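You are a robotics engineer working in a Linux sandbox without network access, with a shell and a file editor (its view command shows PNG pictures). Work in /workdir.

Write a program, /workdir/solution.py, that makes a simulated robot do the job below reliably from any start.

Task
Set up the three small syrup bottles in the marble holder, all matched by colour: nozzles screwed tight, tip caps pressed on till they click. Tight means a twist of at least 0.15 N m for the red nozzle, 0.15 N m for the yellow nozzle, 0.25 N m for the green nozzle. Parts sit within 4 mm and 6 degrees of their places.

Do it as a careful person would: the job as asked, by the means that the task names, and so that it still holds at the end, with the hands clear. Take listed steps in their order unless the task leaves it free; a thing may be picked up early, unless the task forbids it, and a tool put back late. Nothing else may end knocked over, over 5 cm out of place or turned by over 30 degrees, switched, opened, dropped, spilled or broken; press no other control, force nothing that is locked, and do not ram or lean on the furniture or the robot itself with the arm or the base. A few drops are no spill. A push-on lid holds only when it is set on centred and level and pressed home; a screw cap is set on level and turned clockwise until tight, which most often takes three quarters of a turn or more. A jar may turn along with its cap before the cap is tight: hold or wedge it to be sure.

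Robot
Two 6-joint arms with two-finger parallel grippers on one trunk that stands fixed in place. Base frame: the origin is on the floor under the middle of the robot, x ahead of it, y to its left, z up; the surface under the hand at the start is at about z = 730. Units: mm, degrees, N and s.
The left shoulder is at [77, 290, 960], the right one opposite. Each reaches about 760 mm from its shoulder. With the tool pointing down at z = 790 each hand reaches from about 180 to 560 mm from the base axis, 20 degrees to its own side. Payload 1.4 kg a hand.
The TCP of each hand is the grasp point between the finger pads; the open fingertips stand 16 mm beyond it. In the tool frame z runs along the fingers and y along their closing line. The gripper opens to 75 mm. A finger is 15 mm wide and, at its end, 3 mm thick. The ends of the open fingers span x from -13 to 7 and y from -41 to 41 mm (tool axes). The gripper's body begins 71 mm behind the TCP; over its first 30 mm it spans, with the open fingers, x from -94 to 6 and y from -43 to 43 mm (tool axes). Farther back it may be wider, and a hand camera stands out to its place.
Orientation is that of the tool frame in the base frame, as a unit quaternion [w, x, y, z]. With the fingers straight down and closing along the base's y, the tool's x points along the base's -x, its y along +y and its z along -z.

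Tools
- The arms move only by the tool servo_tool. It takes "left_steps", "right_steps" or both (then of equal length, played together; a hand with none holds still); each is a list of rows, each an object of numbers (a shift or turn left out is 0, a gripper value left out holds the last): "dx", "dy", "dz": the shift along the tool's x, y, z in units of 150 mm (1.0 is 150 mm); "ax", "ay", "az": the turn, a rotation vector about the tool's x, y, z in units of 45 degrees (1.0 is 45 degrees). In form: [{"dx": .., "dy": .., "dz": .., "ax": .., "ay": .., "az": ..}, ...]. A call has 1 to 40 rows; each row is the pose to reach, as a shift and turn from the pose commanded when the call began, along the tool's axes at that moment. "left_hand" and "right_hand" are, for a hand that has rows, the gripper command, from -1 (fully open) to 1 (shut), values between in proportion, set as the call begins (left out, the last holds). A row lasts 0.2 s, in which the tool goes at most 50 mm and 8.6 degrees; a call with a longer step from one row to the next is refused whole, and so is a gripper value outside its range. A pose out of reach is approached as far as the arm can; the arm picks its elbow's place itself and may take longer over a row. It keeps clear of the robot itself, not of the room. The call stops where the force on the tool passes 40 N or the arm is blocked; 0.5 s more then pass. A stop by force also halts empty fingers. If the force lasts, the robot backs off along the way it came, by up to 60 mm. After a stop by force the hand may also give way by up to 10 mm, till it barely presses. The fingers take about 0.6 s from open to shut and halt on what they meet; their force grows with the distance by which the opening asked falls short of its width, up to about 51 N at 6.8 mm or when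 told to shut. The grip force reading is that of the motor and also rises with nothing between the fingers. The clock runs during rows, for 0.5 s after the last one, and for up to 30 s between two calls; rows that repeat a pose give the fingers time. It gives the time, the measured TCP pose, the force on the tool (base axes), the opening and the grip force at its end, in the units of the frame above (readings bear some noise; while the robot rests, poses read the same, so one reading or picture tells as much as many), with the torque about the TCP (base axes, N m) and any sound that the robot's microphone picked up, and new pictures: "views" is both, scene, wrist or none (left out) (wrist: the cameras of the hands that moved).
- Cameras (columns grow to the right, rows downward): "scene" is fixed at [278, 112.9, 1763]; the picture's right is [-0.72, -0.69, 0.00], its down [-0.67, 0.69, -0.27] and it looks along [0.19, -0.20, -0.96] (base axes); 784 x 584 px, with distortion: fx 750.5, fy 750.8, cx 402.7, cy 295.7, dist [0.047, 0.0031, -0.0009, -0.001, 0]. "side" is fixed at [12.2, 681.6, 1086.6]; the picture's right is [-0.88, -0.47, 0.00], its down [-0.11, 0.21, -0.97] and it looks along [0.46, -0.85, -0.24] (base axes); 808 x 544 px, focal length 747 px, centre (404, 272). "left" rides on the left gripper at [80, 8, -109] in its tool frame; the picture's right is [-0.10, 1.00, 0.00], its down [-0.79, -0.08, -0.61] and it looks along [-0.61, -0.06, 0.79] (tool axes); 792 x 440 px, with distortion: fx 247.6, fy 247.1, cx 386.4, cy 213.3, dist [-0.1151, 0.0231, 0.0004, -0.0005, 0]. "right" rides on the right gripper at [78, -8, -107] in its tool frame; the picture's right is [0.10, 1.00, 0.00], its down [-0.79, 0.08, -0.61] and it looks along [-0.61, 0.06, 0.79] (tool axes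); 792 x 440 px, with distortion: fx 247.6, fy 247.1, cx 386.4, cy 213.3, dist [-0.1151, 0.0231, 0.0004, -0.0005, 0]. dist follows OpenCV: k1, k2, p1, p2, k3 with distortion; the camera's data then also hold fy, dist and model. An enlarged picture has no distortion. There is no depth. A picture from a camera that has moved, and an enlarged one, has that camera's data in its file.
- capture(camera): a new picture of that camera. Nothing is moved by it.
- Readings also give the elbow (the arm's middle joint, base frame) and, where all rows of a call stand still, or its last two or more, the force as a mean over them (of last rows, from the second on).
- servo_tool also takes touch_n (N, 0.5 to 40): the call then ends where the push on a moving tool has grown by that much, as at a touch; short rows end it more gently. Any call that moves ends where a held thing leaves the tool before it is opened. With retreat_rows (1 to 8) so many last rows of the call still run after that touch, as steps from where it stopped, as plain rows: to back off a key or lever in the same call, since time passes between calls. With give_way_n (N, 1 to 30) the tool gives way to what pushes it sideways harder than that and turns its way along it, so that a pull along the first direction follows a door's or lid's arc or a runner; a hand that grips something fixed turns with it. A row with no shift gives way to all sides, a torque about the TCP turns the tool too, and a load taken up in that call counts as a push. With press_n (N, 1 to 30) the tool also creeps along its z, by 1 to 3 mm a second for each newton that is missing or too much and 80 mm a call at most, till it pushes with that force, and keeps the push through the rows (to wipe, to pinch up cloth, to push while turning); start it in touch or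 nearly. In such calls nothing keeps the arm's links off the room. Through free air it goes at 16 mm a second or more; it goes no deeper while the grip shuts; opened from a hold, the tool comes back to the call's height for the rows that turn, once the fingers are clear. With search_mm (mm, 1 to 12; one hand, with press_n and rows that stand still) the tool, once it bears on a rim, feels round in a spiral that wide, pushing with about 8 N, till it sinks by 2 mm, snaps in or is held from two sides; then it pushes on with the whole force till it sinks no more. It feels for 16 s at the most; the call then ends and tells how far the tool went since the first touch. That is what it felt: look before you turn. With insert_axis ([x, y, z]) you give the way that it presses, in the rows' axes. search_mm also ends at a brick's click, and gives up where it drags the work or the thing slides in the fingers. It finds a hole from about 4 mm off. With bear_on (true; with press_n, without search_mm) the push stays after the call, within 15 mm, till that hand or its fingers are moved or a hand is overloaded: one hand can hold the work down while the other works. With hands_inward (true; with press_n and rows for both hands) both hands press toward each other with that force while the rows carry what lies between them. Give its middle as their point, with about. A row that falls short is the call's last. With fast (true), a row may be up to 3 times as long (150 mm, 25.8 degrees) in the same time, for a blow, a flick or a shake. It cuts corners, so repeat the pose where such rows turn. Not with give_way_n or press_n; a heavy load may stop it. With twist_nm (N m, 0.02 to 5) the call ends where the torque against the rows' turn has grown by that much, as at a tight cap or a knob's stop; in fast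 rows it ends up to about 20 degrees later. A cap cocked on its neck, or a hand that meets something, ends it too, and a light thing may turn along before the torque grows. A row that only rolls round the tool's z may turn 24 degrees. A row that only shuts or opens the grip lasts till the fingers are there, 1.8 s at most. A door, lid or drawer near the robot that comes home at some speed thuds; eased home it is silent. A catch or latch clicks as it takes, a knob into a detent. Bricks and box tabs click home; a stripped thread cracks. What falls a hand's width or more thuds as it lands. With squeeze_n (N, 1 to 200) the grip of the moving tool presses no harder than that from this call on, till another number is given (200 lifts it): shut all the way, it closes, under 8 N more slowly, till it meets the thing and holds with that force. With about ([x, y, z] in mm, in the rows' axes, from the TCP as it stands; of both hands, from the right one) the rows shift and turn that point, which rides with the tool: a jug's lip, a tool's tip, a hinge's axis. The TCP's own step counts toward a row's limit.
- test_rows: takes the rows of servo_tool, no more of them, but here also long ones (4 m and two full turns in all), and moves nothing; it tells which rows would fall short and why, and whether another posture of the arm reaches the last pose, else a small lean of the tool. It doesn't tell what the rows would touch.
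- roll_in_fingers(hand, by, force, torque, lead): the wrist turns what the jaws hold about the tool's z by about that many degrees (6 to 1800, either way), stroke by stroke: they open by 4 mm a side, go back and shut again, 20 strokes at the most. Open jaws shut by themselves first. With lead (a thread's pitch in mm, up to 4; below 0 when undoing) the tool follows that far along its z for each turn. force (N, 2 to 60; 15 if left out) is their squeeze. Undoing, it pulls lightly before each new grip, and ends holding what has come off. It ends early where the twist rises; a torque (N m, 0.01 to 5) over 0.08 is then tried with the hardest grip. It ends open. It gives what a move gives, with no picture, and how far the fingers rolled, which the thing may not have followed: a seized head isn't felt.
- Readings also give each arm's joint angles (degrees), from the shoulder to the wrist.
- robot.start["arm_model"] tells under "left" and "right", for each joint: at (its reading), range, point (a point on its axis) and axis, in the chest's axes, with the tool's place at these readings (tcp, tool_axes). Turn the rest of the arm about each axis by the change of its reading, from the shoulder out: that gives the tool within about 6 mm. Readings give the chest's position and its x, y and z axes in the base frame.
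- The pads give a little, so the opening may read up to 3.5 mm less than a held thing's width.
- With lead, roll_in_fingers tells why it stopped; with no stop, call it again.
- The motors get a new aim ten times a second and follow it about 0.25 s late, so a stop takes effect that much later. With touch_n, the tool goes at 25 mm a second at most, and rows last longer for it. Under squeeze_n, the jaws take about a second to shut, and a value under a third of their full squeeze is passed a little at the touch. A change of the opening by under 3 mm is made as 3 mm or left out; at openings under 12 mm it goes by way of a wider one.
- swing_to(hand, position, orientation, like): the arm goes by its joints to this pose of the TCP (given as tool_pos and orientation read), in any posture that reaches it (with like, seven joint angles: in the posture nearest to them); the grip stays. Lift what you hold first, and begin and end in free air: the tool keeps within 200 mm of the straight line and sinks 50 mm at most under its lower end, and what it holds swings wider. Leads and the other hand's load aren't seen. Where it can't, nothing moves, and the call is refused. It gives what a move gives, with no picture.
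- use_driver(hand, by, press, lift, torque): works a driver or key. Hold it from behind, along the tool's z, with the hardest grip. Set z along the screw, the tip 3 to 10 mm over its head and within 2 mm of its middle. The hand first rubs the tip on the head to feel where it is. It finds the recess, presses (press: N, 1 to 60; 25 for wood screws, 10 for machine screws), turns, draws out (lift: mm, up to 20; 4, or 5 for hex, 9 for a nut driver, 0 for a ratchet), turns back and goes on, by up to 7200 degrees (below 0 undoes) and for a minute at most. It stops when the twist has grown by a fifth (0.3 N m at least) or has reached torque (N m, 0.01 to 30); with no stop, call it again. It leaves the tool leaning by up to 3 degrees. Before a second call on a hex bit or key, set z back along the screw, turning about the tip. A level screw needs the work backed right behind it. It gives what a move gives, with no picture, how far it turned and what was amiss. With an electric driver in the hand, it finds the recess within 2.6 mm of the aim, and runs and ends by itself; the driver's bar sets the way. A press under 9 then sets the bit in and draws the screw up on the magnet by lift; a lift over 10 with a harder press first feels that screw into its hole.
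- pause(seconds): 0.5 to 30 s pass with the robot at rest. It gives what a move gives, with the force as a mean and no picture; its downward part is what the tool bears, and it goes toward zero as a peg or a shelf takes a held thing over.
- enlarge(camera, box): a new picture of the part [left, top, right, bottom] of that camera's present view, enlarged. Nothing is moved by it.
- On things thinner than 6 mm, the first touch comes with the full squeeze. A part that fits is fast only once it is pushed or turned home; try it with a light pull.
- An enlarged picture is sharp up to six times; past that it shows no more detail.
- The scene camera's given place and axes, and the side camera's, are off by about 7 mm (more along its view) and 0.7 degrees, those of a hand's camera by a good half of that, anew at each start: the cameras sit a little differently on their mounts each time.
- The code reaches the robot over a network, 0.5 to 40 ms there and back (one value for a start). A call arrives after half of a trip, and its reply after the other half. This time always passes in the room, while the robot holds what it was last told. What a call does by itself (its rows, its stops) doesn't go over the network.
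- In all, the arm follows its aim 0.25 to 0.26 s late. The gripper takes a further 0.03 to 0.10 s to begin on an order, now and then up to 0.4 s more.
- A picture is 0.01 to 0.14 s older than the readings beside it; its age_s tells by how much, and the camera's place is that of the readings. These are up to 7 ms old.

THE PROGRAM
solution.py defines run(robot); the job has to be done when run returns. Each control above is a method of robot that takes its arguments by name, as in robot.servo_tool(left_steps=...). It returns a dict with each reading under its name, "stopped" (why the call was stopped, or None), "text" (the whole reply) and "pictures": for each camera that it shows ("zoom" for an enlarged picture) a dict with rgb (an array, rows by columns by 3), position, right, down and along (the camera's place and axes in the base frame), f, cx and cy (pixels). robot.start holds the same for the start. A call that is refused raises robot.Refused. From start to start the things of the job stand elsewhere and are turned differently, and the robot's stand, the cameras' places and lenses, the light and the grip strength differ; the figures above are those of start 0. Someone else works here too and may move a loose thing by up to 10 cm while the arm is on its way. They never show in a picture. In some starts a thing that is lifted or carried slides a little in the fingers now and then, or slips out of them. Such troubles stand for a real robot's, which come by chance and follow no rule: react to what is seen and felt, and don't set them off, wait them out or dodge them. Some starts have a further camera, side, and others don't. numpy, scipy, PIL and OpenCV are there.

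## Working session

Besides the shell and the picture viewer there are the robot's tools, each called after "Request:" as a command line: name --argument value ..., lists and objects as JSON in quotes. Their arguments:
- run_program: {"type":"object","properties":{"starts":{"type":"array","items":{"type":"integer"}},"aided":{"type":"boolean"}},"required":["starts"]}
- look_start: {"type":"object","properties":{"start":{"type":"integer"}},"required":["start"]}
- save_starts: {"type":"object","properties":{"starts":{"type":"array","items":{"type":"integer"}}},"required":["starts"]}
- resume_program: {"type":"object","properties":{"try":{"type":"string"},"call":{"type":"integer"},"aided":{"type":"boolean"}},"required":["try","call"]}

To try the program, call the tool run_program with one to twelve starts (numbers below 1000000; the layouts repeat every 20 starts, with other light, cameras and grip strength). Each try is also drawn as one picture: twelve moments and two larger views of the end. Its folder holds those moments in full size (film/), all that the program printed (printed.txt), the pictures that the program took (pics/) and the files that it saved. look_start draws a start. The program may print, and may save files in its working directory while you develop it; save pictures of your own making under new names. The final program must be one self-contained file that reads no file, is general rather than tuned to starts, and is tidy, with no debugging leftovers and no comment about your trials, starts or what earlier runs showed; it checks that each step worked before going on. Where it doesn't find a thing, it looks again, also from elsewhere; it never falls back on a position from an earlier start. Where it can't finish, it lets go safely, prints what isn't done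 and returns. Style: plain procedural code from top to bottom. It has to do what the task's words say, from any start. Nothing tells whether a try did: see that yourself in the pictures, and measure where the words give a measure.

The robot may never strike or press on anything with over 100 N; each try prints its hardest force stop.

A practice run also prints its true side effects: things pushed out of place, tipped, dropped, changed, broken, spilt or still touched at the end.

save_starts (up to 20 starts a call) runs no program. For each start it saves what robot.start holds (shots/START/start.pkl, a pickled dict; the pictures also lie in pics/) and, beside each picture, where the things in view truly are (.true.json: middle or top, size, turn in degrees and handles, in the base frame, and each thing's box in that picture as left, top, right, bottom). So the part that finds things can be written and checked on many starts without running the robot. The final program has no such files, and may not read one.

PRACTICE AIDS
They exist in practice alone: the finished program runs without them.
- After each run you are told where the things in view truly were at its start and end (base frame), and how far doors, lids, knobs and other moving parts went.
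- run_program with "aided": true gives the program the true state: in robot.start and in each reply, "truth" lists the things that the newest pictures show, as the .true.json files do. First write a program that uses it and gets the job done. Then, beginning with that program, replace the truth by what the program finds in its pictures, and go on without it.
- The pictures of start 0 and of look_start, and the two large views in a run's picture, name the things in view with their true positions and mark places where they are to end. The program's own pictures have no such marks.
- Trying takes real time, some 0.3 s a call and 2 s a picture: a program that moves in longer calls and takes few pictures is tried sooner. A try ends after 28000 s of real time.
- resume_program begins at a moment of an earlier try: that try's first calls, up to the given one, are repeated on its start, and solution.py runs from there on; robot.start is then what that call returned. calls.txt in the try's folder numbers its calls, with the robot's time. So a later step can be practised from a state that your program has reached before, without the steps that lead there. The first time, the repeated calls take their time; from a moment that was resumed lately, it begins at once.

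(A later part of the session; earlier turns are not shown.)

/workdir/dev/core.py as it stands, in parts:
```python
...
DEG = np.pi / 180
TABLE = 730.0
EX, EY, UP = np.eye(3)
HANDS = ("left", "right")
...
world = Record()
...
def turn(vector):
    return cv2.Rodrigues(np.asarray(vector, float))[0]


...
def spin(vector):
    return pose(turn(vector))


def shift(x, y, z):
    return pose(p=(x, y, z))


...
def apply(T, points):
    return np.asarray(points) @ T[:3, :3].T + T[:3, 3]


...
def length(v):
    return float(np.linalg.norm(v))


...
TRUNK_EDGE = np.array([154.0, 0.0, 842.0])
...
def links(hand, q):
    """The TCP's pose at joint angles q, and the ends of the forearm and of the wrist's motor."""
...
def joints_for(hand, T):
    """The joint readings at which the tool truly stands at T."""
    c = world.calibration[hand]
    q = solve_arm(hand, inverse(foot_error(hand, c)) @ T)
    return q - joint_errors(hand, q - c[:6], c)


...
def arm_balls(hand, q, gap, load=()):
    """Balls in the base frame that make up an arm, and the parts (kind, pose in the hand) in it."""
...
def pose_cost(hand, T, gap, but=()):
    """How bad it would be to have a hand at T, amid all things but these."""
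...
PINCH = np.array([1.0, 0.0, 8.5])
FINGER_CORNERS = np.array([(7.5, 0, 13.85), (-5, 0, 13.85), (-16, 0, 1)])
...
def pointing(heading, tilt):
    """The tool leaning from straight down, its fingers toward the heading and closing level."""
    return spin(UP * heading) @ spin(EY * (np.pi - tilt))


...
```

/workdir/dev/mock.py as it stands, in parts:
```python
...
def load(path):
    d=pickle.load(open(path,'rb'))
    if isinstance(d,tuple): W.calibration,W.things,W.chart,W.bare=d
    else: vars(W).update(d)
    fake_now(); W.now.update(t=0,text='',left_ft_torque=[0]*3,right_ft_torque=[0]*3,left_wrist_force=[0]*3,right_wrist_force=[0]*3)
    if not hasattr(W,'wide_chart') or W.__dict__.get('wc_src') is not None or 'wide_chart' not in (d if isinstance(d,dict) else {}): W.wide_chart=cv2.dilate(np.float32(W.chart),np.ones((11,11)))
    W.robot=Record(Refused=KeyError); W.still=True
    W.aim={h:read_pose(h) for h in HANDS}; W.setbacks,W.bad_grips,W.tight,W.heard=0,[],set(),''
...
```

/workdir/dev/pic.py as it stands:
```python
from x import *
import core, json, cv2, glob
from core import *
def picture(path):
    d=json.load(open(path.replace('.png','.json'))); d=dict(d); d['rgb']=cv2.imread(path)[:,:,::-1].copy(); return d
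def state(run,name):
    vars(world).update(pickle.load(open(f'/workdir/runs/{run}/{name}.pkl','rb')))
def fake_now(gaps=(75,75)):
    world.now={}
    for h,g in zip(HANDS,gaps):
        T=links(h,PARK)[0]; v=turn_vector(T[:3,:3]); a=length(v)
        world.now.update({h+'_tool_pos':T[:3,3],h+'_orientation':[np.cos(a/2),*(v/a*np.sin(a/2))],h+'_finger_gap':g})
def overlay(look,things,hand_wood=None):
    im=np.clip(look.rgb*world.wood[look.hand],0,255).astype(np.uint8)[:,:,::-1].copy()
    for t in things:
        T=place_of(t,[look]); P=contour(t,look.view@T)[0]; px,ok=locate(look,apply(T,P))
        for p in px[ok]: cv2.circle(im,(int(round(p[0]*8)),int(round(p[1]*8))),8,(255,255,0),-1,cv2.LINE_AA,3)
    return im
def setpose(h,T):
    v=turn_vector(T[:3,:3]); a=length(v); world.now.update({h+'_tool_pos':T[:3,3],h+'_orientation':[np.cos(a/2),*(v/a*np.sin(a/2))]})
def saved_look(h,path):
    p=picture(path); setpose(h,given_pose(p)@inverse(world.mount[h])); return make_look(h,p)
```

```bash
cd /workdir; cat > dev/t60.py <<'E'
import pickle,sys,re,collections
sys.path.insert(0,'.')
from core import *
out=pickle.load(open('../runs/032_start6/probe.pkl','rb'))
c=collections.Counter(re.sub(r'[-\d.]+','#',t)[:230] for q,t in out)
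for k,v in c.most_common(12): print(v,k)
E
cd dev; timeout 60 python3 t60.py
```

```text
257 every row is in reach
3 right hand would fall short: row # (row #: the arm would meet the robot's body; short by # mm and # degrees; no clear posture reaches the last pose from here; it does with the tool turned by [#, #, #] degrees about the base axes)
```

```bash
cd /workdir; cat > dev/t60.py <<'E'
import pickle,sys,re,collections
sys.path.insert(0,'.')
from core import *
world.calibration={h:np.zeros(18) for h in HANDS}
out=pickle.load(open('../runs/032_start6/probe.pkl','rb'))
rows=[]
for q,t in out:
    T,ch=links('right',q)
    d=[length(np.maximum(p-TRUNK_EDGE,0)[::2]) for p in ch]
    rows.append((min(d[1:]),'short' in t,q/DEG,ch,d,t))
rows.sort(key=lambda r:r[0])
np.set_printoptions(precision=0,suppress=True,linewidth=200)
for r in rows[:14]+[r for r in rows if r[1]]: print(r[1],r[2],r[3][1:].ravel(),np.array(r[4]),r[5][60:130] if r[1] else '')
E
cd dev; timeout 60 python3 t60.py; python3 - <<'E'
import json
t=json.load(open('../shots/3/pics/000_scene.true.json'))
for x in t['things']: print(x)
E
```

```text
True [ 75.  72.  59.  33. 157. -14.] [185. 180. 927. 190. 201. 856. 207. 266. 876.] [245.  91.  39.  63.] t the robot's body; short by 14.0 mm and 3.0 degrees; no clear posture
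False [ 64.  47. 126. -12. 153. -24.] [193. -26. 905. 204.  -4. 835. 233.  55. 859.] [307.  74.  50.  81.] 
True [ 69.  60.  96.  21. 144. -46.] [203.  76. 892. 205.  79. 818. 229. 144. 821.] [274.  70.  51.  75.] t the robot's body; short by 4.0 mm and 0.0 degrees; no clear posture 
False [ 71.  57.  90.  21. 144. -21.] [200. 101. 930. 205. 116. 858. 228. 181. 873.] [294. 100.  53.  80.] 
False [ 71.  75.  71.  40. 155. -72.] [211. 137. 856. 208. 129. 783. 231. 195. 775.] [218.  59.  54.  77.] 
False [ 73.  69.  66.  29. 132. -39.] [201. 160. 924. 207. 180. 853. 227. 244. 872.] [256.  95.  54.  79.] 
False [ 61.  31. 128.  69. 159.  -4.] [204. -39. 977. 177. -88. 928. 199. -48. 875.] [365. 144.  89.  56.] 
True [ 70.  68.  86. -31. 104. -98.] [206. 101. 864. 227. 160. 824. 240. 195. 882.] [242.  56.  73.  95.] t the robot's body; short by 23.0 mm and 4.0 degrees; no clear posture
False [ 61.  65. 105.  53. 157. -84.] [235.  15. 841. 211. -29. 787. 236.  16. 739.] [248.  81.  57.  82.] 
False [ 66.  57. 104.  24. 159. -12.] [214.  46. 894. 211.  40. 820. 240. 104. 814.] [284.  79.  57.  86.] 
False [ 67.  70.  84.  62. 145. -15.] [230.  94. 857. 213.  54. 797. 235. 106. 756.] [237.  77.  59.  81.] 
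False [ 70.  53. 103. -17. 142. -20.] [192.  61. 919. 209. 107. 863. 227. 156. 909.] [301.  86.  59.  99.] 
False [ 60.  57. 116.  23. 150. -63.] [224. -13. 868. 213. -31. 797. 247.  27. 777.] [275.  74.  59.  93.] 
False [ 70.  72.  66.  71. 160. -27.] [227. 148. 896. 214. 113. 832. 235. 170. 797.] [239.  91.  60.  81.] 
True [ 75.  72.  59.  33. 157. -14.] [185. 180. 927. 190. 201. 856. 207. 266. 876.] [245.  91.  39.  63.] t the robot's body; short by 14.0 mm and 3.0 degrees; no clear posture
True [ 69.  60.  96.  21. 144. -46.] [203.  76. 892. 205.  79. 818. 229. 144. 821.] [274.  70.  51.  75.] t the robot's body; short by 4.0 mm and 0.0 degrees; no clear posture 
True [ 70.  68.  86. -31. 104. -98.] [206. 101. 864. 227. 160. 824. 240. 195. 882.] [242.  56.  73.  95.] t the robot's body; short by 23.0 mm and 4.0 degrees; no clear posture
{'name': 'syrup holder', 'centre': [601.0, 67.0, 748.0], 'size': [230.0, 76.0, 36.0], 'yaw': 91.0, 'tilt': 0, 'foot_top_z': [730.0, 766.0], 'box': [421, 214, 546, 346]}
{'name': 'small hibiscus syrup bottle', 'centre': [442.0, 158.0, 790.0], 'size': [47.0, 47.0, 120.0], 'yaw': 87.0, 'tilt': 0, 'foot_top_z': [730.0, 850.0], 'box': [356, 262, 388, 310]}
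{'name': 'small tea syrup bottle', 'centre': [488.0, 271.0, 790.0], 'size': [47.0, 47.0, 120.0], 'yaw': -112.0, 'tilt': 0, 'foot_top_z': [730.0, 850.0], 'box': [338, 193, 370, 245]}
{'name': 'small mint syrup bottle', 'centre': [513.0, 167.0, 790.0], 'size': [47.0, 47.0, 120.0], 'yaw': -4.0, 'tilt': 0, 'foot_top_z': [730.0, 850.0], 'box': [390, 232, 419, 281]}
{'name': 'red nozzle', 'centre': [501.0, -168.0, 749.0], 'size': [39.0, 39.0, 39.0], 'yaw': 46.0, 'tilt': 0, 'foot_top_z': [730.0, 769.0], 'box': [515, 415, 541, 442]}
{'name': 'red tip cap', 'centre': [392.0, -172.0, 737.0], 'size': [14.0, 14.0, 20.0], 'yaw': -161.0, 'tilt': 90, 'foot_top_z': [730.0, 744.0], 'box': [469, 466, 483, 482]}
{'name': 'yellow nozzle', 'centre': [493.0, 25.0, 749.0], 'size': [39.0, 39.0, 39.0], 'yaw': -167.0, 'tilt': 0, 'foot_top_z': [730.0, 769.0], 'box': [435, 325, 460, 350]}
{'name': 'yellow tip cap', 'centre': [533.0, -81.0, 737.0], 'size': [14.0, 14.0, 20.0], 'yaw': 39.0, 'tilt': 90, 'foot_top_z': [730.0, 744.0], 'box': [502, 366, 513, 381]}
{'name': 'green nozzle', 'centre': [474.0, -60.0, 749.0], 'size': [39.0, 39.0, 39.0], 'yaw': -15.0, 'tilt': 0, 'foot_top_z': [730.0, 769.0], 'box': [459, 372, 484, 398]}
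{'name': 'green tip cap', 'centre': [732.0, -109.0, 737.0], 'size': [14.0, 14.0, 20.0], 'yaw': -2.0, 'tilt': 90, 'foot_top_z': [730.0, 744.0], 'box': [602, 308, 617, 322]}
{'name': 'little teapot', 'centre': [417.0, -530.0, 771.0], 'size': [121.0, 60.0, 82.0], 'yaw': 0.0, 'tilt': 0, 'foot_top_z': [730.0, 812.0]}
{'name': 'infuser basket', 'centre': [374.0, -435.0, 757.0], 'size': [58.0, 58.0, 54.0], 'yaw': -90.0, 'tilt': 0, 'foot_top_z': [730.0, 784.0]}
{'name': 'little teapot lid', 'centre': [477.0, -435.0, 746.0], 'size': [58.0, 58.0, 32.0], 'yaw': -90.0, 'tilt': 0, 'foot_top_z': [730.0, 762.0], 'box': [616, 564, 658, 595]}
{'name': 'little cup', 'centre': [427.0, -355.0, 755.0], 'size': [56.0, 56.0, 50.0], 'yaw': -90.0, 'tilt': 0, 'foot_top_z': [730.0, 780.0], 'box': [558, 541, 600, 584]}
{'name': 'timer pillar', 'centre': [434.0, 505.0, 787.0], 'size': [15.0, 14.0, 90.0], 'yaw': -90.0, 'tilt': 0, 'foot_top_z': [742.0, 832.0], 'box': [239, 121, 259, 156]}
{'name': 'timer pillar', 'centre': [434.0, 435.0, 787.0], 'size': [15.0, 14.0, 90.0], 'yaw': -90.0, 'tilt': 0, 'foot_top_z': [742.0, 832.0], 'box': [263, 150, 281, 184]}
```

```bash
cd /workdir; python3 - <<'E'
import cv2,numpy as np
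ims=[]
for f in ['runs/032_start23/pics/049_right.png','runs/032_start23/pics/050_zoom.png','runs/032_start23/pics/060_right.png']:
    ims.append(cv2.resize(cv2.imread(f),(792,440)))
import glob
fs=sorted(glob.glob('runs/032_start43/pics/*_right.png'))
print(fs)
ims.append(cv2.resize(cv2.imread(fs[-1]),(792,440)))
cv2.imwrite('dev/v1.png',np.vstack([np.hstack(ims[:2]),np.hstack(ims[2:])]))
E
```

```text
['runs/032_start43/pics/000_right.png', 'runs/032_start43/pics/026_right.png', 'runs/032_start43/pics/029_right.png', 'runs/032_start43/pics/032_right.png', 'runs/032_start43/pics/037_right.png', 'runs/032_start43/pics/040_right.png', 'runs/032_start43/pics/050_right.png', 'runs/032_start43/pics/061_right.png', 'runs/032_start43/pics/068_right.png', 'runs/032_start43/pics/079_right.png', 'runs/032_start43/pics/085_right.png', 'runs/032_start43/pics/097_right.png', 'runs/032_start43/pics/103_right.png', 'runs/032_start43/pics/114_right.png', 'runs/032_start43/pics/121_right.png', 'runs/032_start43/pics/133_right.png', 'runs/032_start43/pics/140_right.png', 'runs/032_start43/pics/151_right.png']
```

View /workdir/dev/v1.png

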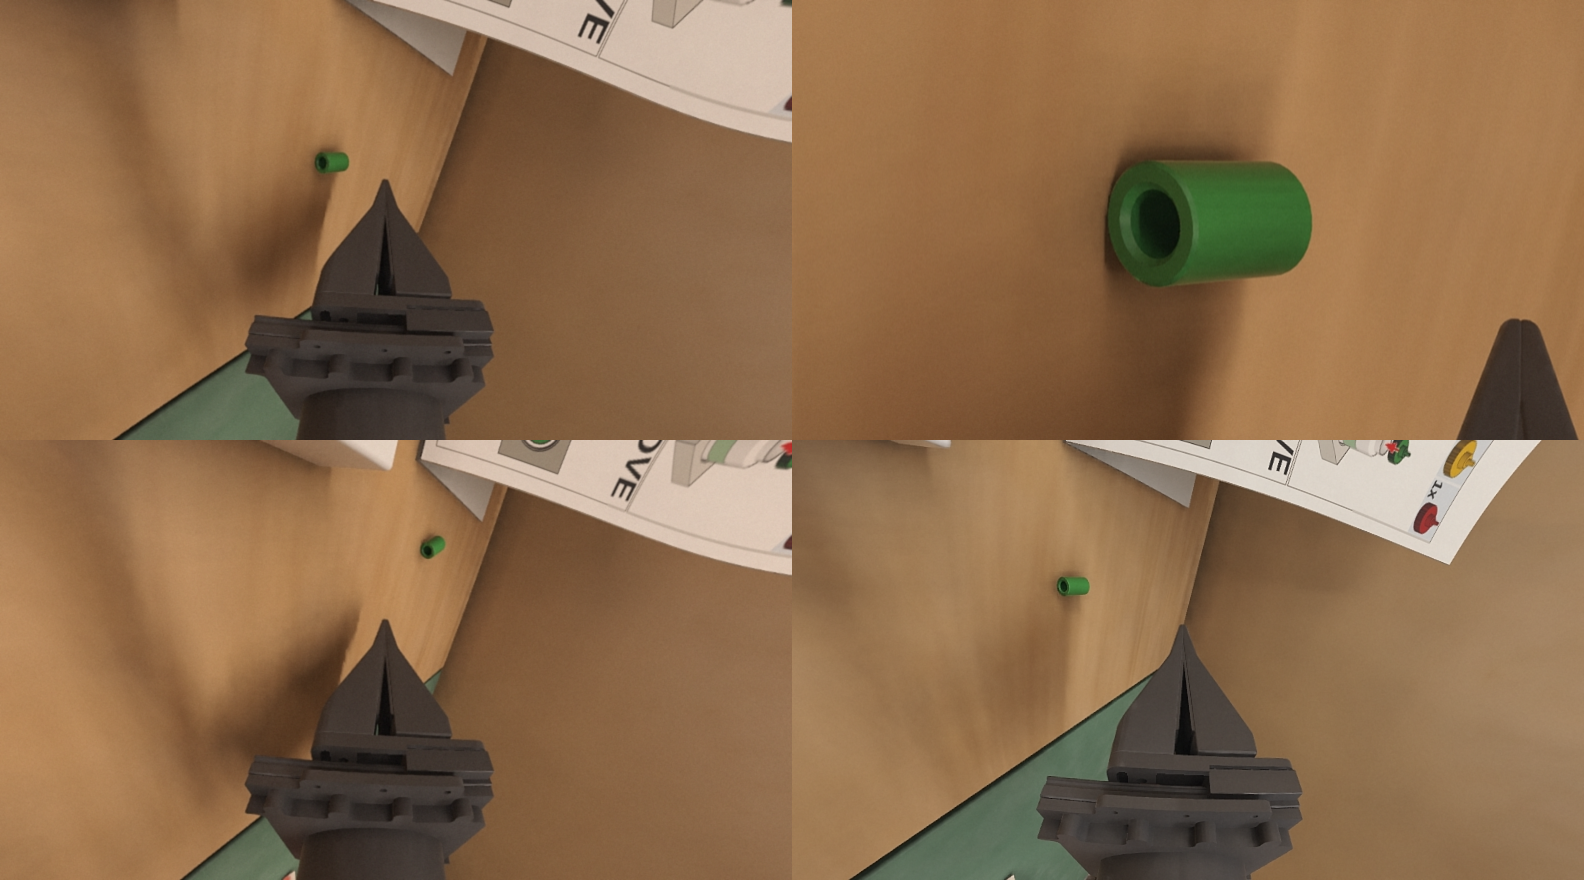

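```bash
cd /workdir/dev; cat x.py | head -120; cat mock.py | head -60
```

```text
import os; os.environ['OPENBLAS_NUM_THREADS']='1'
import sys, signal, pickle, time
sys.path.insert(0,'/workdir/dev')
import numpy as np
np.set_printoptions(precision=2,suppress=True,linewidth=170)
def guard(sec):
    sys.stdout=open('log.txt','w',buffering=1)
    def boom(*a): raise TimeoutError('wall-clock guard')
    signal.signal(signal.SIGALRM,boom); signal.alarm(sec)
def instrument(core):
    w=core.world; plain=core.order; w.calls=0; w.verbose=False
    def order(control,**k):
        r=plain(control,**k); w.calls+=1
        if w.verbose or r.get('stopped'): print('   [%d]'%w.calls,control,{a:b for a,b in k.items() if 'steps' not in a},'stopped:',r.get('stopped'))
        return r
    core.order=order
def checkpoint(w,name):
    pickle.dump({k:v for k,v in vars(w).items() if k not in('robot','now')},open(name+'.pkl','wb')); print('checkpoint',name,'call',w.calls,flush=True)
def restore(w,robot,path):
    vars(w).update(pickle.load(open(path,'rb'))); w.robot=robot; w.now=dict(robot.start)
def tru(w,word):
    return ' '.join('%s %s yaw %s tilt %s|'%(t['name'][:12],t['centre'],t['yaw'],t['tilt']) for t in w.now.get('truth',[]) if any(x in t['name'] for x in word))
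NAMES={'small tea syrup bottle':('bottle','yellow'),'small hibiscus syrup bottle':('bottle','red'),'small mint syrup bottle':('bottle','green'),'syrup holder':('holder',None)}
for c in ('red','yellow','green'): NAMES[c+' nozzle']=('nozzle',c); NAMES[c+' tip cap']=('cap',c)
def truth(w,*keys):
    t={NAMES.get(x['name']):x for x in w.now.get('truth',[])}
    return ' '.join('%s%s %s y%d t%d'%((k[1] or '-')[0],k[0][0].upper(),[int(v) for v in t[k]['centre']],t[k]['yaw'],t[k]['tilt']) for k in keys if k in t)
def trace(core,names):
    w=core.world; w.depth=0
    def short(a):
        if hasattr(a,'kind'): return core.name_of(a)
        if isinstance(a,list) and a and hasattr(a[0],'kind'): return [core.name_of(t) for t in a]
        if isinstance(a,np.ndarray): return (a[:3,3] if a.shape==(4,4) else a).round(1) if a.size<17 else '..'
        if isinstance(a,list): return '[%d]'%len(a)
        return round(a,2) if isinstance(a,float) else a
    def wrap(n,f):
        def g(*a,**k):
            t0=time.process_time(); c0=w.calls; w.depth+=1; r='RAISED'
            try: r=f(*a,**k); return r
            finally:
                w.depth-=1; extra=''
                if n=='look_closely': extra=' '.join('%s fit %.2f/%d %s'%(core.name_of(t),t.fit,t.shown,core.place_of(t)[:3,3].round(1)) for t in a[1])+' | '+truth(w,*[(t.kind,t.colour) for t in a[1]]); r='ok' if r!='RAISED' else r
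                if n=='best_grip' and r: r='%s cost %.0f head %.0f tilt %.0f'%(r.hand,r.cost,core.heading_of(r.pose)/core.DEG,-np.arcsin(r.pose[2,0])/core.DEG) if r!='RAISED' else r
                if n in('best_hold','steady') and r and r!='RAISED': r='%s cost %.0f head %.0f arc %d z %.0f'%(r.hand,r.cost,core.heading_of(r.pose)/core.DEG,len(r.arc),r.pose[2,3]-730)
                if n=='line_up': extra='err %s'%(a[2]-(core.place_of(a[0])@core.shift(0,0,a[1]))[:3,3]).round(1)
                print('%s[%d-%d t%.0f cpu%.1f] %s'%(' '*w.depth,c0,w.calls,w.now['t'],time.process_time()-t0,n),*[short(x) for x in a[:3]],'->',short(r),extra,flush=True)
        return g
    for n in names: setattr(core,n,wrap(n,getattr(core,n)))
def wire(core):
    w=core.world; instrument(core)
    trace(core,['best_grip','take','travel','look_closely','seek','move_over','line_up','best_work_spot','hole_evidence','steady','set_nozzle_on','tighten','press_cap_on','seat_bottle'])
    def note(tag,h,t):
        F=np.array(w.now[h+'_wrist_force']); M=np.array(w.now[h+'_ft_torque']); T=core.place_of(t)
        keys={'cap':('nozzle','cap')}.get(t.kind,('bottle','nozzle'))
        print('  *[%d]'%w.calls,tag,'q7 %.0f'%(core.joints(h)[5]/core.DEG),core.name_of(t),T[:3,3].round(1),'tilt %.1f'%np.degrees(np.arccos(min(T[2,2],1))),'F',F,'Mz %.2f'%M[2],'gap',core.gap_of(h),truth(w,*[(k,t.colour) for k in keys]),flush=True)
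    core.note=note
    plain=core.order
    def order(control,**k):
        r=plain(control,**k)
        for l in r.get('text','').split('\n'):
            if any(x in l for x in('heard','sound','click','leant','out of reach','thud','crack')): print('   ![%d]'%w.calls,l[:170])
        return r
    core.order=order
"""Kinematic dry run of the planning chain: python mock.py pkl..."""
from pic import *
import traceback
W=world
def fake_order(control,**k):
    if control=='test_rows': return {'text':'ok'}
    if control=='pause': W.now['t']+=1.1; return W.now
    assert control=='servo_tool',control
    dt=0.5
    for h in HANDS:
        if h+'_steps' in k:
            rows=k[h+'_steps']; dt+=0.2*len(rows); r=rows[-1]; v=np.array([r.get(a,0) for a in ROW_KEYS])
            for rr in rows[::2]+rows[-1:]: watch(h,read_pose(h)@nudged(np.eye(4),np.array([rr.get(a,0) for a in ROW_KEYS])*np.repeat((150,45*DEG),3)))
            T=read_pose(h)@nudged(np.eye(4),np.r_[v[:3]*150,v[3:]*45*DEG]); setpose(h,T)
            if leeway(h,joints(h))<-0.5: print('    !! leeway',h,leeway(h,joints(h)),joints(h)/DEG)
        if h+'_hand' in k:
            g=(1-k[h+'_hand'])*37.5; dt+=0.8
            if g<1:
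                T=tool(h); near=min([t for t in W.things.values() if t.kind!='holder'],key=lambda t:distance_to(t,apply(T,[PINCH]))[0])
                g=(20 if abs(T[:3,1]@place_of(near)[:3,2])>0.7 else WIDTH[near.kind])-1
            W.now[h+'_finger_gap']=g
    W.now['t']+=dt; W.now['text']='click'; W.now['stopped']=None
    return W.now
near={}
def watch(h,T):
    q=solve_arm(h,T); pts,r=arm_balls(h,q,gap_of(h),load_of(h)); tcp=true_tool(h,q)[:3,3]
    for t in resting_things():
        d=distance_to(t,pts)-r
        if t.colour==W.colour or (t.kind=='holder' and W.step=='seat_bottle'): d=d[r>0]
        if d.min()<6: near[W.step,name_of(t)]=min(near.get((W.step,name_of(t)),99),d.min())
    i=intrusion(pts,r)
    if i>8: near[W.step,'chart']=min(near.get((W.step,'chart'),99),-i)
def setpose(h,T):
    v=turn_vector(T[:3,:3]); a=length(v); W.now.update({h+'_tool_pos':T[:3,3],h+'_orientation':[np.cos(a/2),*(v/a*np.sin(a/2))]})
def stroke(nozzle,heading):
    follow(nozzle.hand,screw_path(nozzle,turn_left_to(nozzle.hand,heading),0,5*DEG)); nozzle.at=inverse(tool(nozzle.hand))@shift(*place_of(nozzle)[:2,3],TABLE+108); return True
core.order=fake_order; core.look_around=lambda *a:None; core.look_closely=lambda *a:None; core.hole_evidence=lambda *a:1; core.tightening_stroke=stroke; core.gauge_cap=lambda c:None
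def snap(cap,tip):
    move(cap.hand,shift(0,0,-15)@tool(cap.hand)); W.heard='snap'; log.append('lee%.0f'%leeway(cap.hand,joints(cap.hand))); return True
core.push_home=snap
plain_send=core.send
def send(hand,aims,**o):
    s=plain_send(hand,aims,**o); held=[t for t in W.things.values() if t.hand==hand]
    for t in held:   # things rest on what is under them
        low=min(height_of(p)-(7 if p.kind=='cap' else 0) for p in stack_of(t))
        if low<0: setpose(hand,shift(0,0,-low)@read_pose(hand)); W.aim[hand]=read_pose(hand)
    return s
core.send=send
log=[]
def spy(name,fmt):
    f=getattr(core,name)
    def g(*a,**k):
        r=f(*a,**k); s=fmt(a,r)
        if s: log.append(s)
        return r
    setattr(core,name,g)
spy('move_over',lambda a,r:'MOVE %s->(%d,%d)'%(a[0].kind,*a[1][:2]))
spy('steady',lambda a,r:'hold %s arc%d c%.0f'%(r.hand[0],len(r.arc),r.cost))
last=[None]
spy('best_grip',lambda a,r:last.__setitem__(0,r))
```

```bash
cd /workdir/dev; cat > t61.py <<'E'
import pickle,sys
sys.path.insert(0,'.')
from core import *
np.set_printoptions(precision=1,suppress=True,linewidth=200)
for k in (3,23,43):
    vars(world).update(pickle.load(open('../runs/032_start%d/c1.pkl'%k,'rb')))
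    world.now={}
    cap=world.things['cap','green']; print(k,cap.at[:3,3],cap.at[:3,2],world.calibration['right'][:6]/DEG,world.calibration['right'][6:9])
    for x in (732,738):
      cap.at[0,3]=x
      along=np.arctan2(cap.at[1,2],cap.at[0,2]); 
      if np.cos(along)<0: along+=np.pi
      res=[]
      for tilt,skew,off,roll in product((45,48,50,52,54),(0,12,18,24),(0,4,7),(0,-12,12,-20,20)):
        T=shift(*cap.at[:3,3]-off*turn(UP*along)@EX)@pointing(along+skew*DEG,tilt*DEG)@spin(UP*roll*DEG)@shift(*-PINCH)
        cs=np.vstack([FINGER_CORNERS+s*14*EY for s in (-1,1)])
        T=shift(0,0,max(TABLE+1.5-apply(T,cs)[:,2].min(),0))@T
        c=pose_cost('right',T,28,[cap]); q=joints_for('right',T)
        pts,r=arm_balls('right',q,28)
        if c<np.inf: res.append((round(c),tilt,skew,off,roll,round(q[2]/DEG),round((pts[:,2]-r)[r>0].min()-TABLE,1)))
      print(x,len(res)); print(' noroll',sorted([r for r in res if r[4]==0])[:8]); print(' roll',sorted([r for r in res if r[4]!=0])[:6])
E
timeout 100 python3 t61.py
```

```text
3 [ 736.2 -108.8  735.6] [ 1.  -0.1 -0. ] [ 0.1 -0.   0.1 -4.8 -0.  -5.8] [-14.7   1.8   4.5]
732 3
 noroll []
 roll [(16, 54, 24, 7, -20, 31, np.float64(5.1)), (22, 54, 18, 7, -20, 28, np.float64(5.1)), (27, 54, 24, 4, -20, 26, np.float64(5.1))]
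738 0
 noroll []
 roll []
23 [ 735.4 -109.1  735.6] [ 1.  -0.1 -0. ] [ 0.1  0.1  0.2 -5.   0.1 -6. ] [-14.8   2.    5.2]
732 2
 noroll []
 roll [(17, 54, 24, 7, -20, 30, np.float64(5.1)), (26, 54, 18, 7, -20, 26, np.float64(5.1))]
738 0
 noroll []
 roll []
43 [ 733.3 -107.6  735.6] [ 1.  -0.1 -0. ] [ 0.2 -0.3  0.3 -4.7 -0.  -5.4] [-14.1   2.5   0.6]
732 3
 noroll []
 roll [(14, 54, 24, 7, -20, 32, np.float64(5.1)), (17, 54, 18, 7, -20, 30, np.float64(5.1)), (21, 54, 24, 4, -20, 28, np.float64(5.1))]
738 0
 noroll []
 roll []
```

```bash
cd /workdir/dev; cat > t61.py <<'E'
import pickle,sys
sys.path.insert(0,'.')
from core import *
np.set_printoptions(precision=1,suppress=True,linewidth=200)
for k in (3,43):
    vars(world).update(pickle.load(open('../runs/032_start%d/c1.pkl'%k,'rb')))
    world.now={}
    cap=world.things['cap','green']; cap.at[2,3]=737
    for x in (732,738,742):
      cap.at[0,3]=x
      along=np.arctan2(cap.at[1,2],cap.at[0,2]); 
      if np.cos(along)<0: along+=np.pi
      res=[]
      for tilt,skew,off,lean in product((45,48,51,54,57,60,63),(0,10),(3,6),(-35,-30,-25,-20,-15,15,20,25,30,35)):
        axis=turn(UP*(along+skew*DEG))@EX
        T=shift(*cap.at[:3,3]-off*axis)@spin(axis*lean*DEG)@shift(0,0,-3.5)@pointing(along+skew*DEG,tilt*DEG)@shift(-7.5,0,-13.85)
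        c=pose_cost('right',T,26,[cap]); q=joints_for('right',T)
        pts,r=arm_balls('right',q,26)
        if c<np.inf: res.append((abs(lean),round(c),tilt,skew,off,lean,round(q[2]/DEG),float(round((pts[:,2]-r)[r>0].min()-TABLE,1))))
      print(k,x,len(res))
      for L in (15,20,25,30,35): print('   ',[r[1:] for r in sorted(res) if r[0]==L][:5])
E
timeout 100 python3 t61.py
```

```text
3 732 4
    []
    []
    []
    [(12, 48, 0, 6, 30, 32, 5.9), (21, 48, 0, 3, 30, 27, 5.9)]
    [(14, 48, 0, 6, 35, 36, 4.2), (16, 48, 0, 3, 35, 33, 4.2)]
3 738 1
    []
    []
    []
    []
    [(23, 48, 0, 6, 35, 28, 4.2)]
3 742 0
    []
    []
    []
    []
    []
43 732 3
    []
    []
    []
    [(14, 48, 0, 6, 30, 31, 5.9)]
    [(15, 48, 0, 6, 35, 35, 4.2), (18, 48, 0, 3, 35, 31, 4.2)]
43 738 1
    []
    []
    []
    []
    [(28, 48, 0, 6, 35, 26, 4.2)]
43 742 0
    []
    []
    []
    []
    []
```

```bash
cd /workdir/dev; cat > t61.py <<'E'
import pickle,sys
sys.path.insert(0,'.')
from core import *
np.set_printoptions(precision=1,suppress=True,linewidth=200)
for k in (3,):
    vars(world).update(pickle.load(open('../runs/032_start%d/c1.pkl'%k,'rb')))
    world.now={}
    cap=world.things['cap','green']; cap.at[2,3]=737
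    for x in (738,744,750,756):
      cap.at[0,3]=x
      along=np.arctan2(cap.at[1,2],cap.at[0,2]); 
      if np.cos(along)<0: along+=np.pi
      res=[]
      for tilt,head,off,roll in product((52,54,56,58,60,62,64),(4,10,16,22),(4,),np.arange(-60,61,7.5)):
        R=(pointing(head*DEG,tilt*DEG)@spin(UP*roll*DEG))
        y=R[:3,1]; pads=np.arctan2(-y[0],y[1]); slope=np.arcsin(y[2])
        axis=turn(UP*along)@EX
        T=shift(*cap.at[:3,3]-off*axis)@R@shift(-7.5,0,-13.85)@shift(*R[:3,:3].T@(-3.5*np.cross(turn(UP*pads)@EX,y)))
        c=pose_cost('right',T,26,[cap]); q=joints_for('right',T)
        pts,r=arm_balls('right',q,26)
        if c<np.inf: res.append((round(abs(slope)/DEG),round((pads-along)/DEG),round(c),tilt,head,float(roll),round(q[2]/DEG),float(round((pts[:,2]-r)[r>0].min()-TABLE,1))))
      print(k,x,len(res))
      for r in [r for r in sorted(res) if abs(r[1])<25][:7]: print('   slope,skew,cost,tilt,head,roll,q3,room',r)
E
timeout 100 python3 t61.py; cd ..; python3 - <<'E'
import cv2,numpy as np,glob
fs=sorted(glob.glob('runs/032_start43/film/*')); print(fs)
E
```

```text
3 738 92
   slope,skew,cost,tilt,head,roll,q3,room (30, -15, 26, 54, 4, 37.5, 27, 7.2)
   slope,skew,cost,tilt,head,roll,q3,room (30, -14, 29, 56, 4, 37.5, 35, 2.1)
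   slope,skew,cost,tilt,head,roll,q3,room (30, -8, 22, 56, 10, 37.5, 34, 2.1)
   slope,skew,cost,tilt,head,roll,q3,room (30, -2, 28, 56, 16, 37.5, 29, 2.1)
   slope,skew,cost,tilt,head,roll,q3,room (35, -15, 8, 54, 10, 45.0, 29, 12.4)
   slope,skew,cost,tilt,head,roll,q3,room (36, -14, 7, 56, 10, 45.0, 36, 7.4)
   slope,skew,cost,tilt,head,roll,q3,room (36, -8, 9, 56, 16, 45.0, 32, 7.4)
3 744 62
   slope,skew,cost,tilt,head,roll,q3,room (30, -14, 41, 56, 4, 37.5, 27, 2.1)
   slope,skew,cost,tilt,head,roll,q3,room (36, -14, 15, 56, 10, 45.0, 28, 7.4)
   slope,skew,cost,tilt,head,roll,q3,room (37, -13, 20, 58, 10, 45.0, 35, 2.4)
   slope,skew,cost,tilt,head,roll,q3,room (37, -7, 25, 58, 16, 45.0, 30, 2.4)
   slope,skew,cost,tilt,head,roll,q3,room (41, -21, 14, 56, 10, 52.5, 32, 13.7)
   slope,skew,cost,tilt,head,roll,q3,room (42, -19, 15, 58, 10, 52.5, 38, 8.8)
   slope,skew,cost,tilt,head,roll,q3,room (42, -13, 6, 58, 16, 52.5, 33, 8.8)
3 750 35
   slope,skew,cost,tilt,head,roll,q3,room (37, -13, 32, 58, 10, 45.0, 27, 2.4)
   slope,skew,cost,tilt,head,roll,q3,room (42, -19, 20, 58, 10, 52.5, 30, 8.8)
   slope,skew,cost,tilt,head,roll,q3,room (43, -18, 26, 60, 10, 52.5, 36, 3.9)
   slope,skew,cost,tilt,head,roll,q3,room (43, -12, 20, 60, 16, 52.5, 31, 3.9)
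   slope,skew,cost,tilt,head,roll,q3,room (49, -20, 3, 60, 16, 60.0, 32, 11.3)
   slope,skew,cost,tilt,head,roll,q3,room (50, -18, 8, 62, 16, 60.0, 37, 6.5)
   slope,skew,cost,tilt,head,roll,q3,room (50, -12, 18, 62, 22, 60.0, 28, 6.5)
3 756 18
   slope,skew,cost,tilt,head,roll,q3,room (43, -18, 35, 60, 10, 52.5, 28, 3.9)
   slope,skew,cost,tilt,head,roll,q3,room (50, -18, 14, 62, 16, 60.0, 30, 6.5)
   slope,skew,cost,tilt,head,roll,q3,room (51, -16, 23, 64, 16, 60.0, 34, 1.7)
['runs/032_start43/film/00_0s.png', 'runs/032_start43/film/01_19s.png', 'runs/032_start43/film/02_30s.png', 'runs/032_start43/film/03_53s.png', 'runs/032_start43/film/04_69s.png', 'runs/032_start43/film/05_103s.png', 'runs/032_start43/film/06_116s.png', 'runs/032_start43/film/07_141s.png', 'runs/032_start43/film/08_158s.png', 'runs/032_start43/film/09_194s.png', 'runs/032_start43/film/10_220s.png', 'runs/032_start43/film/11_237s.png']
```

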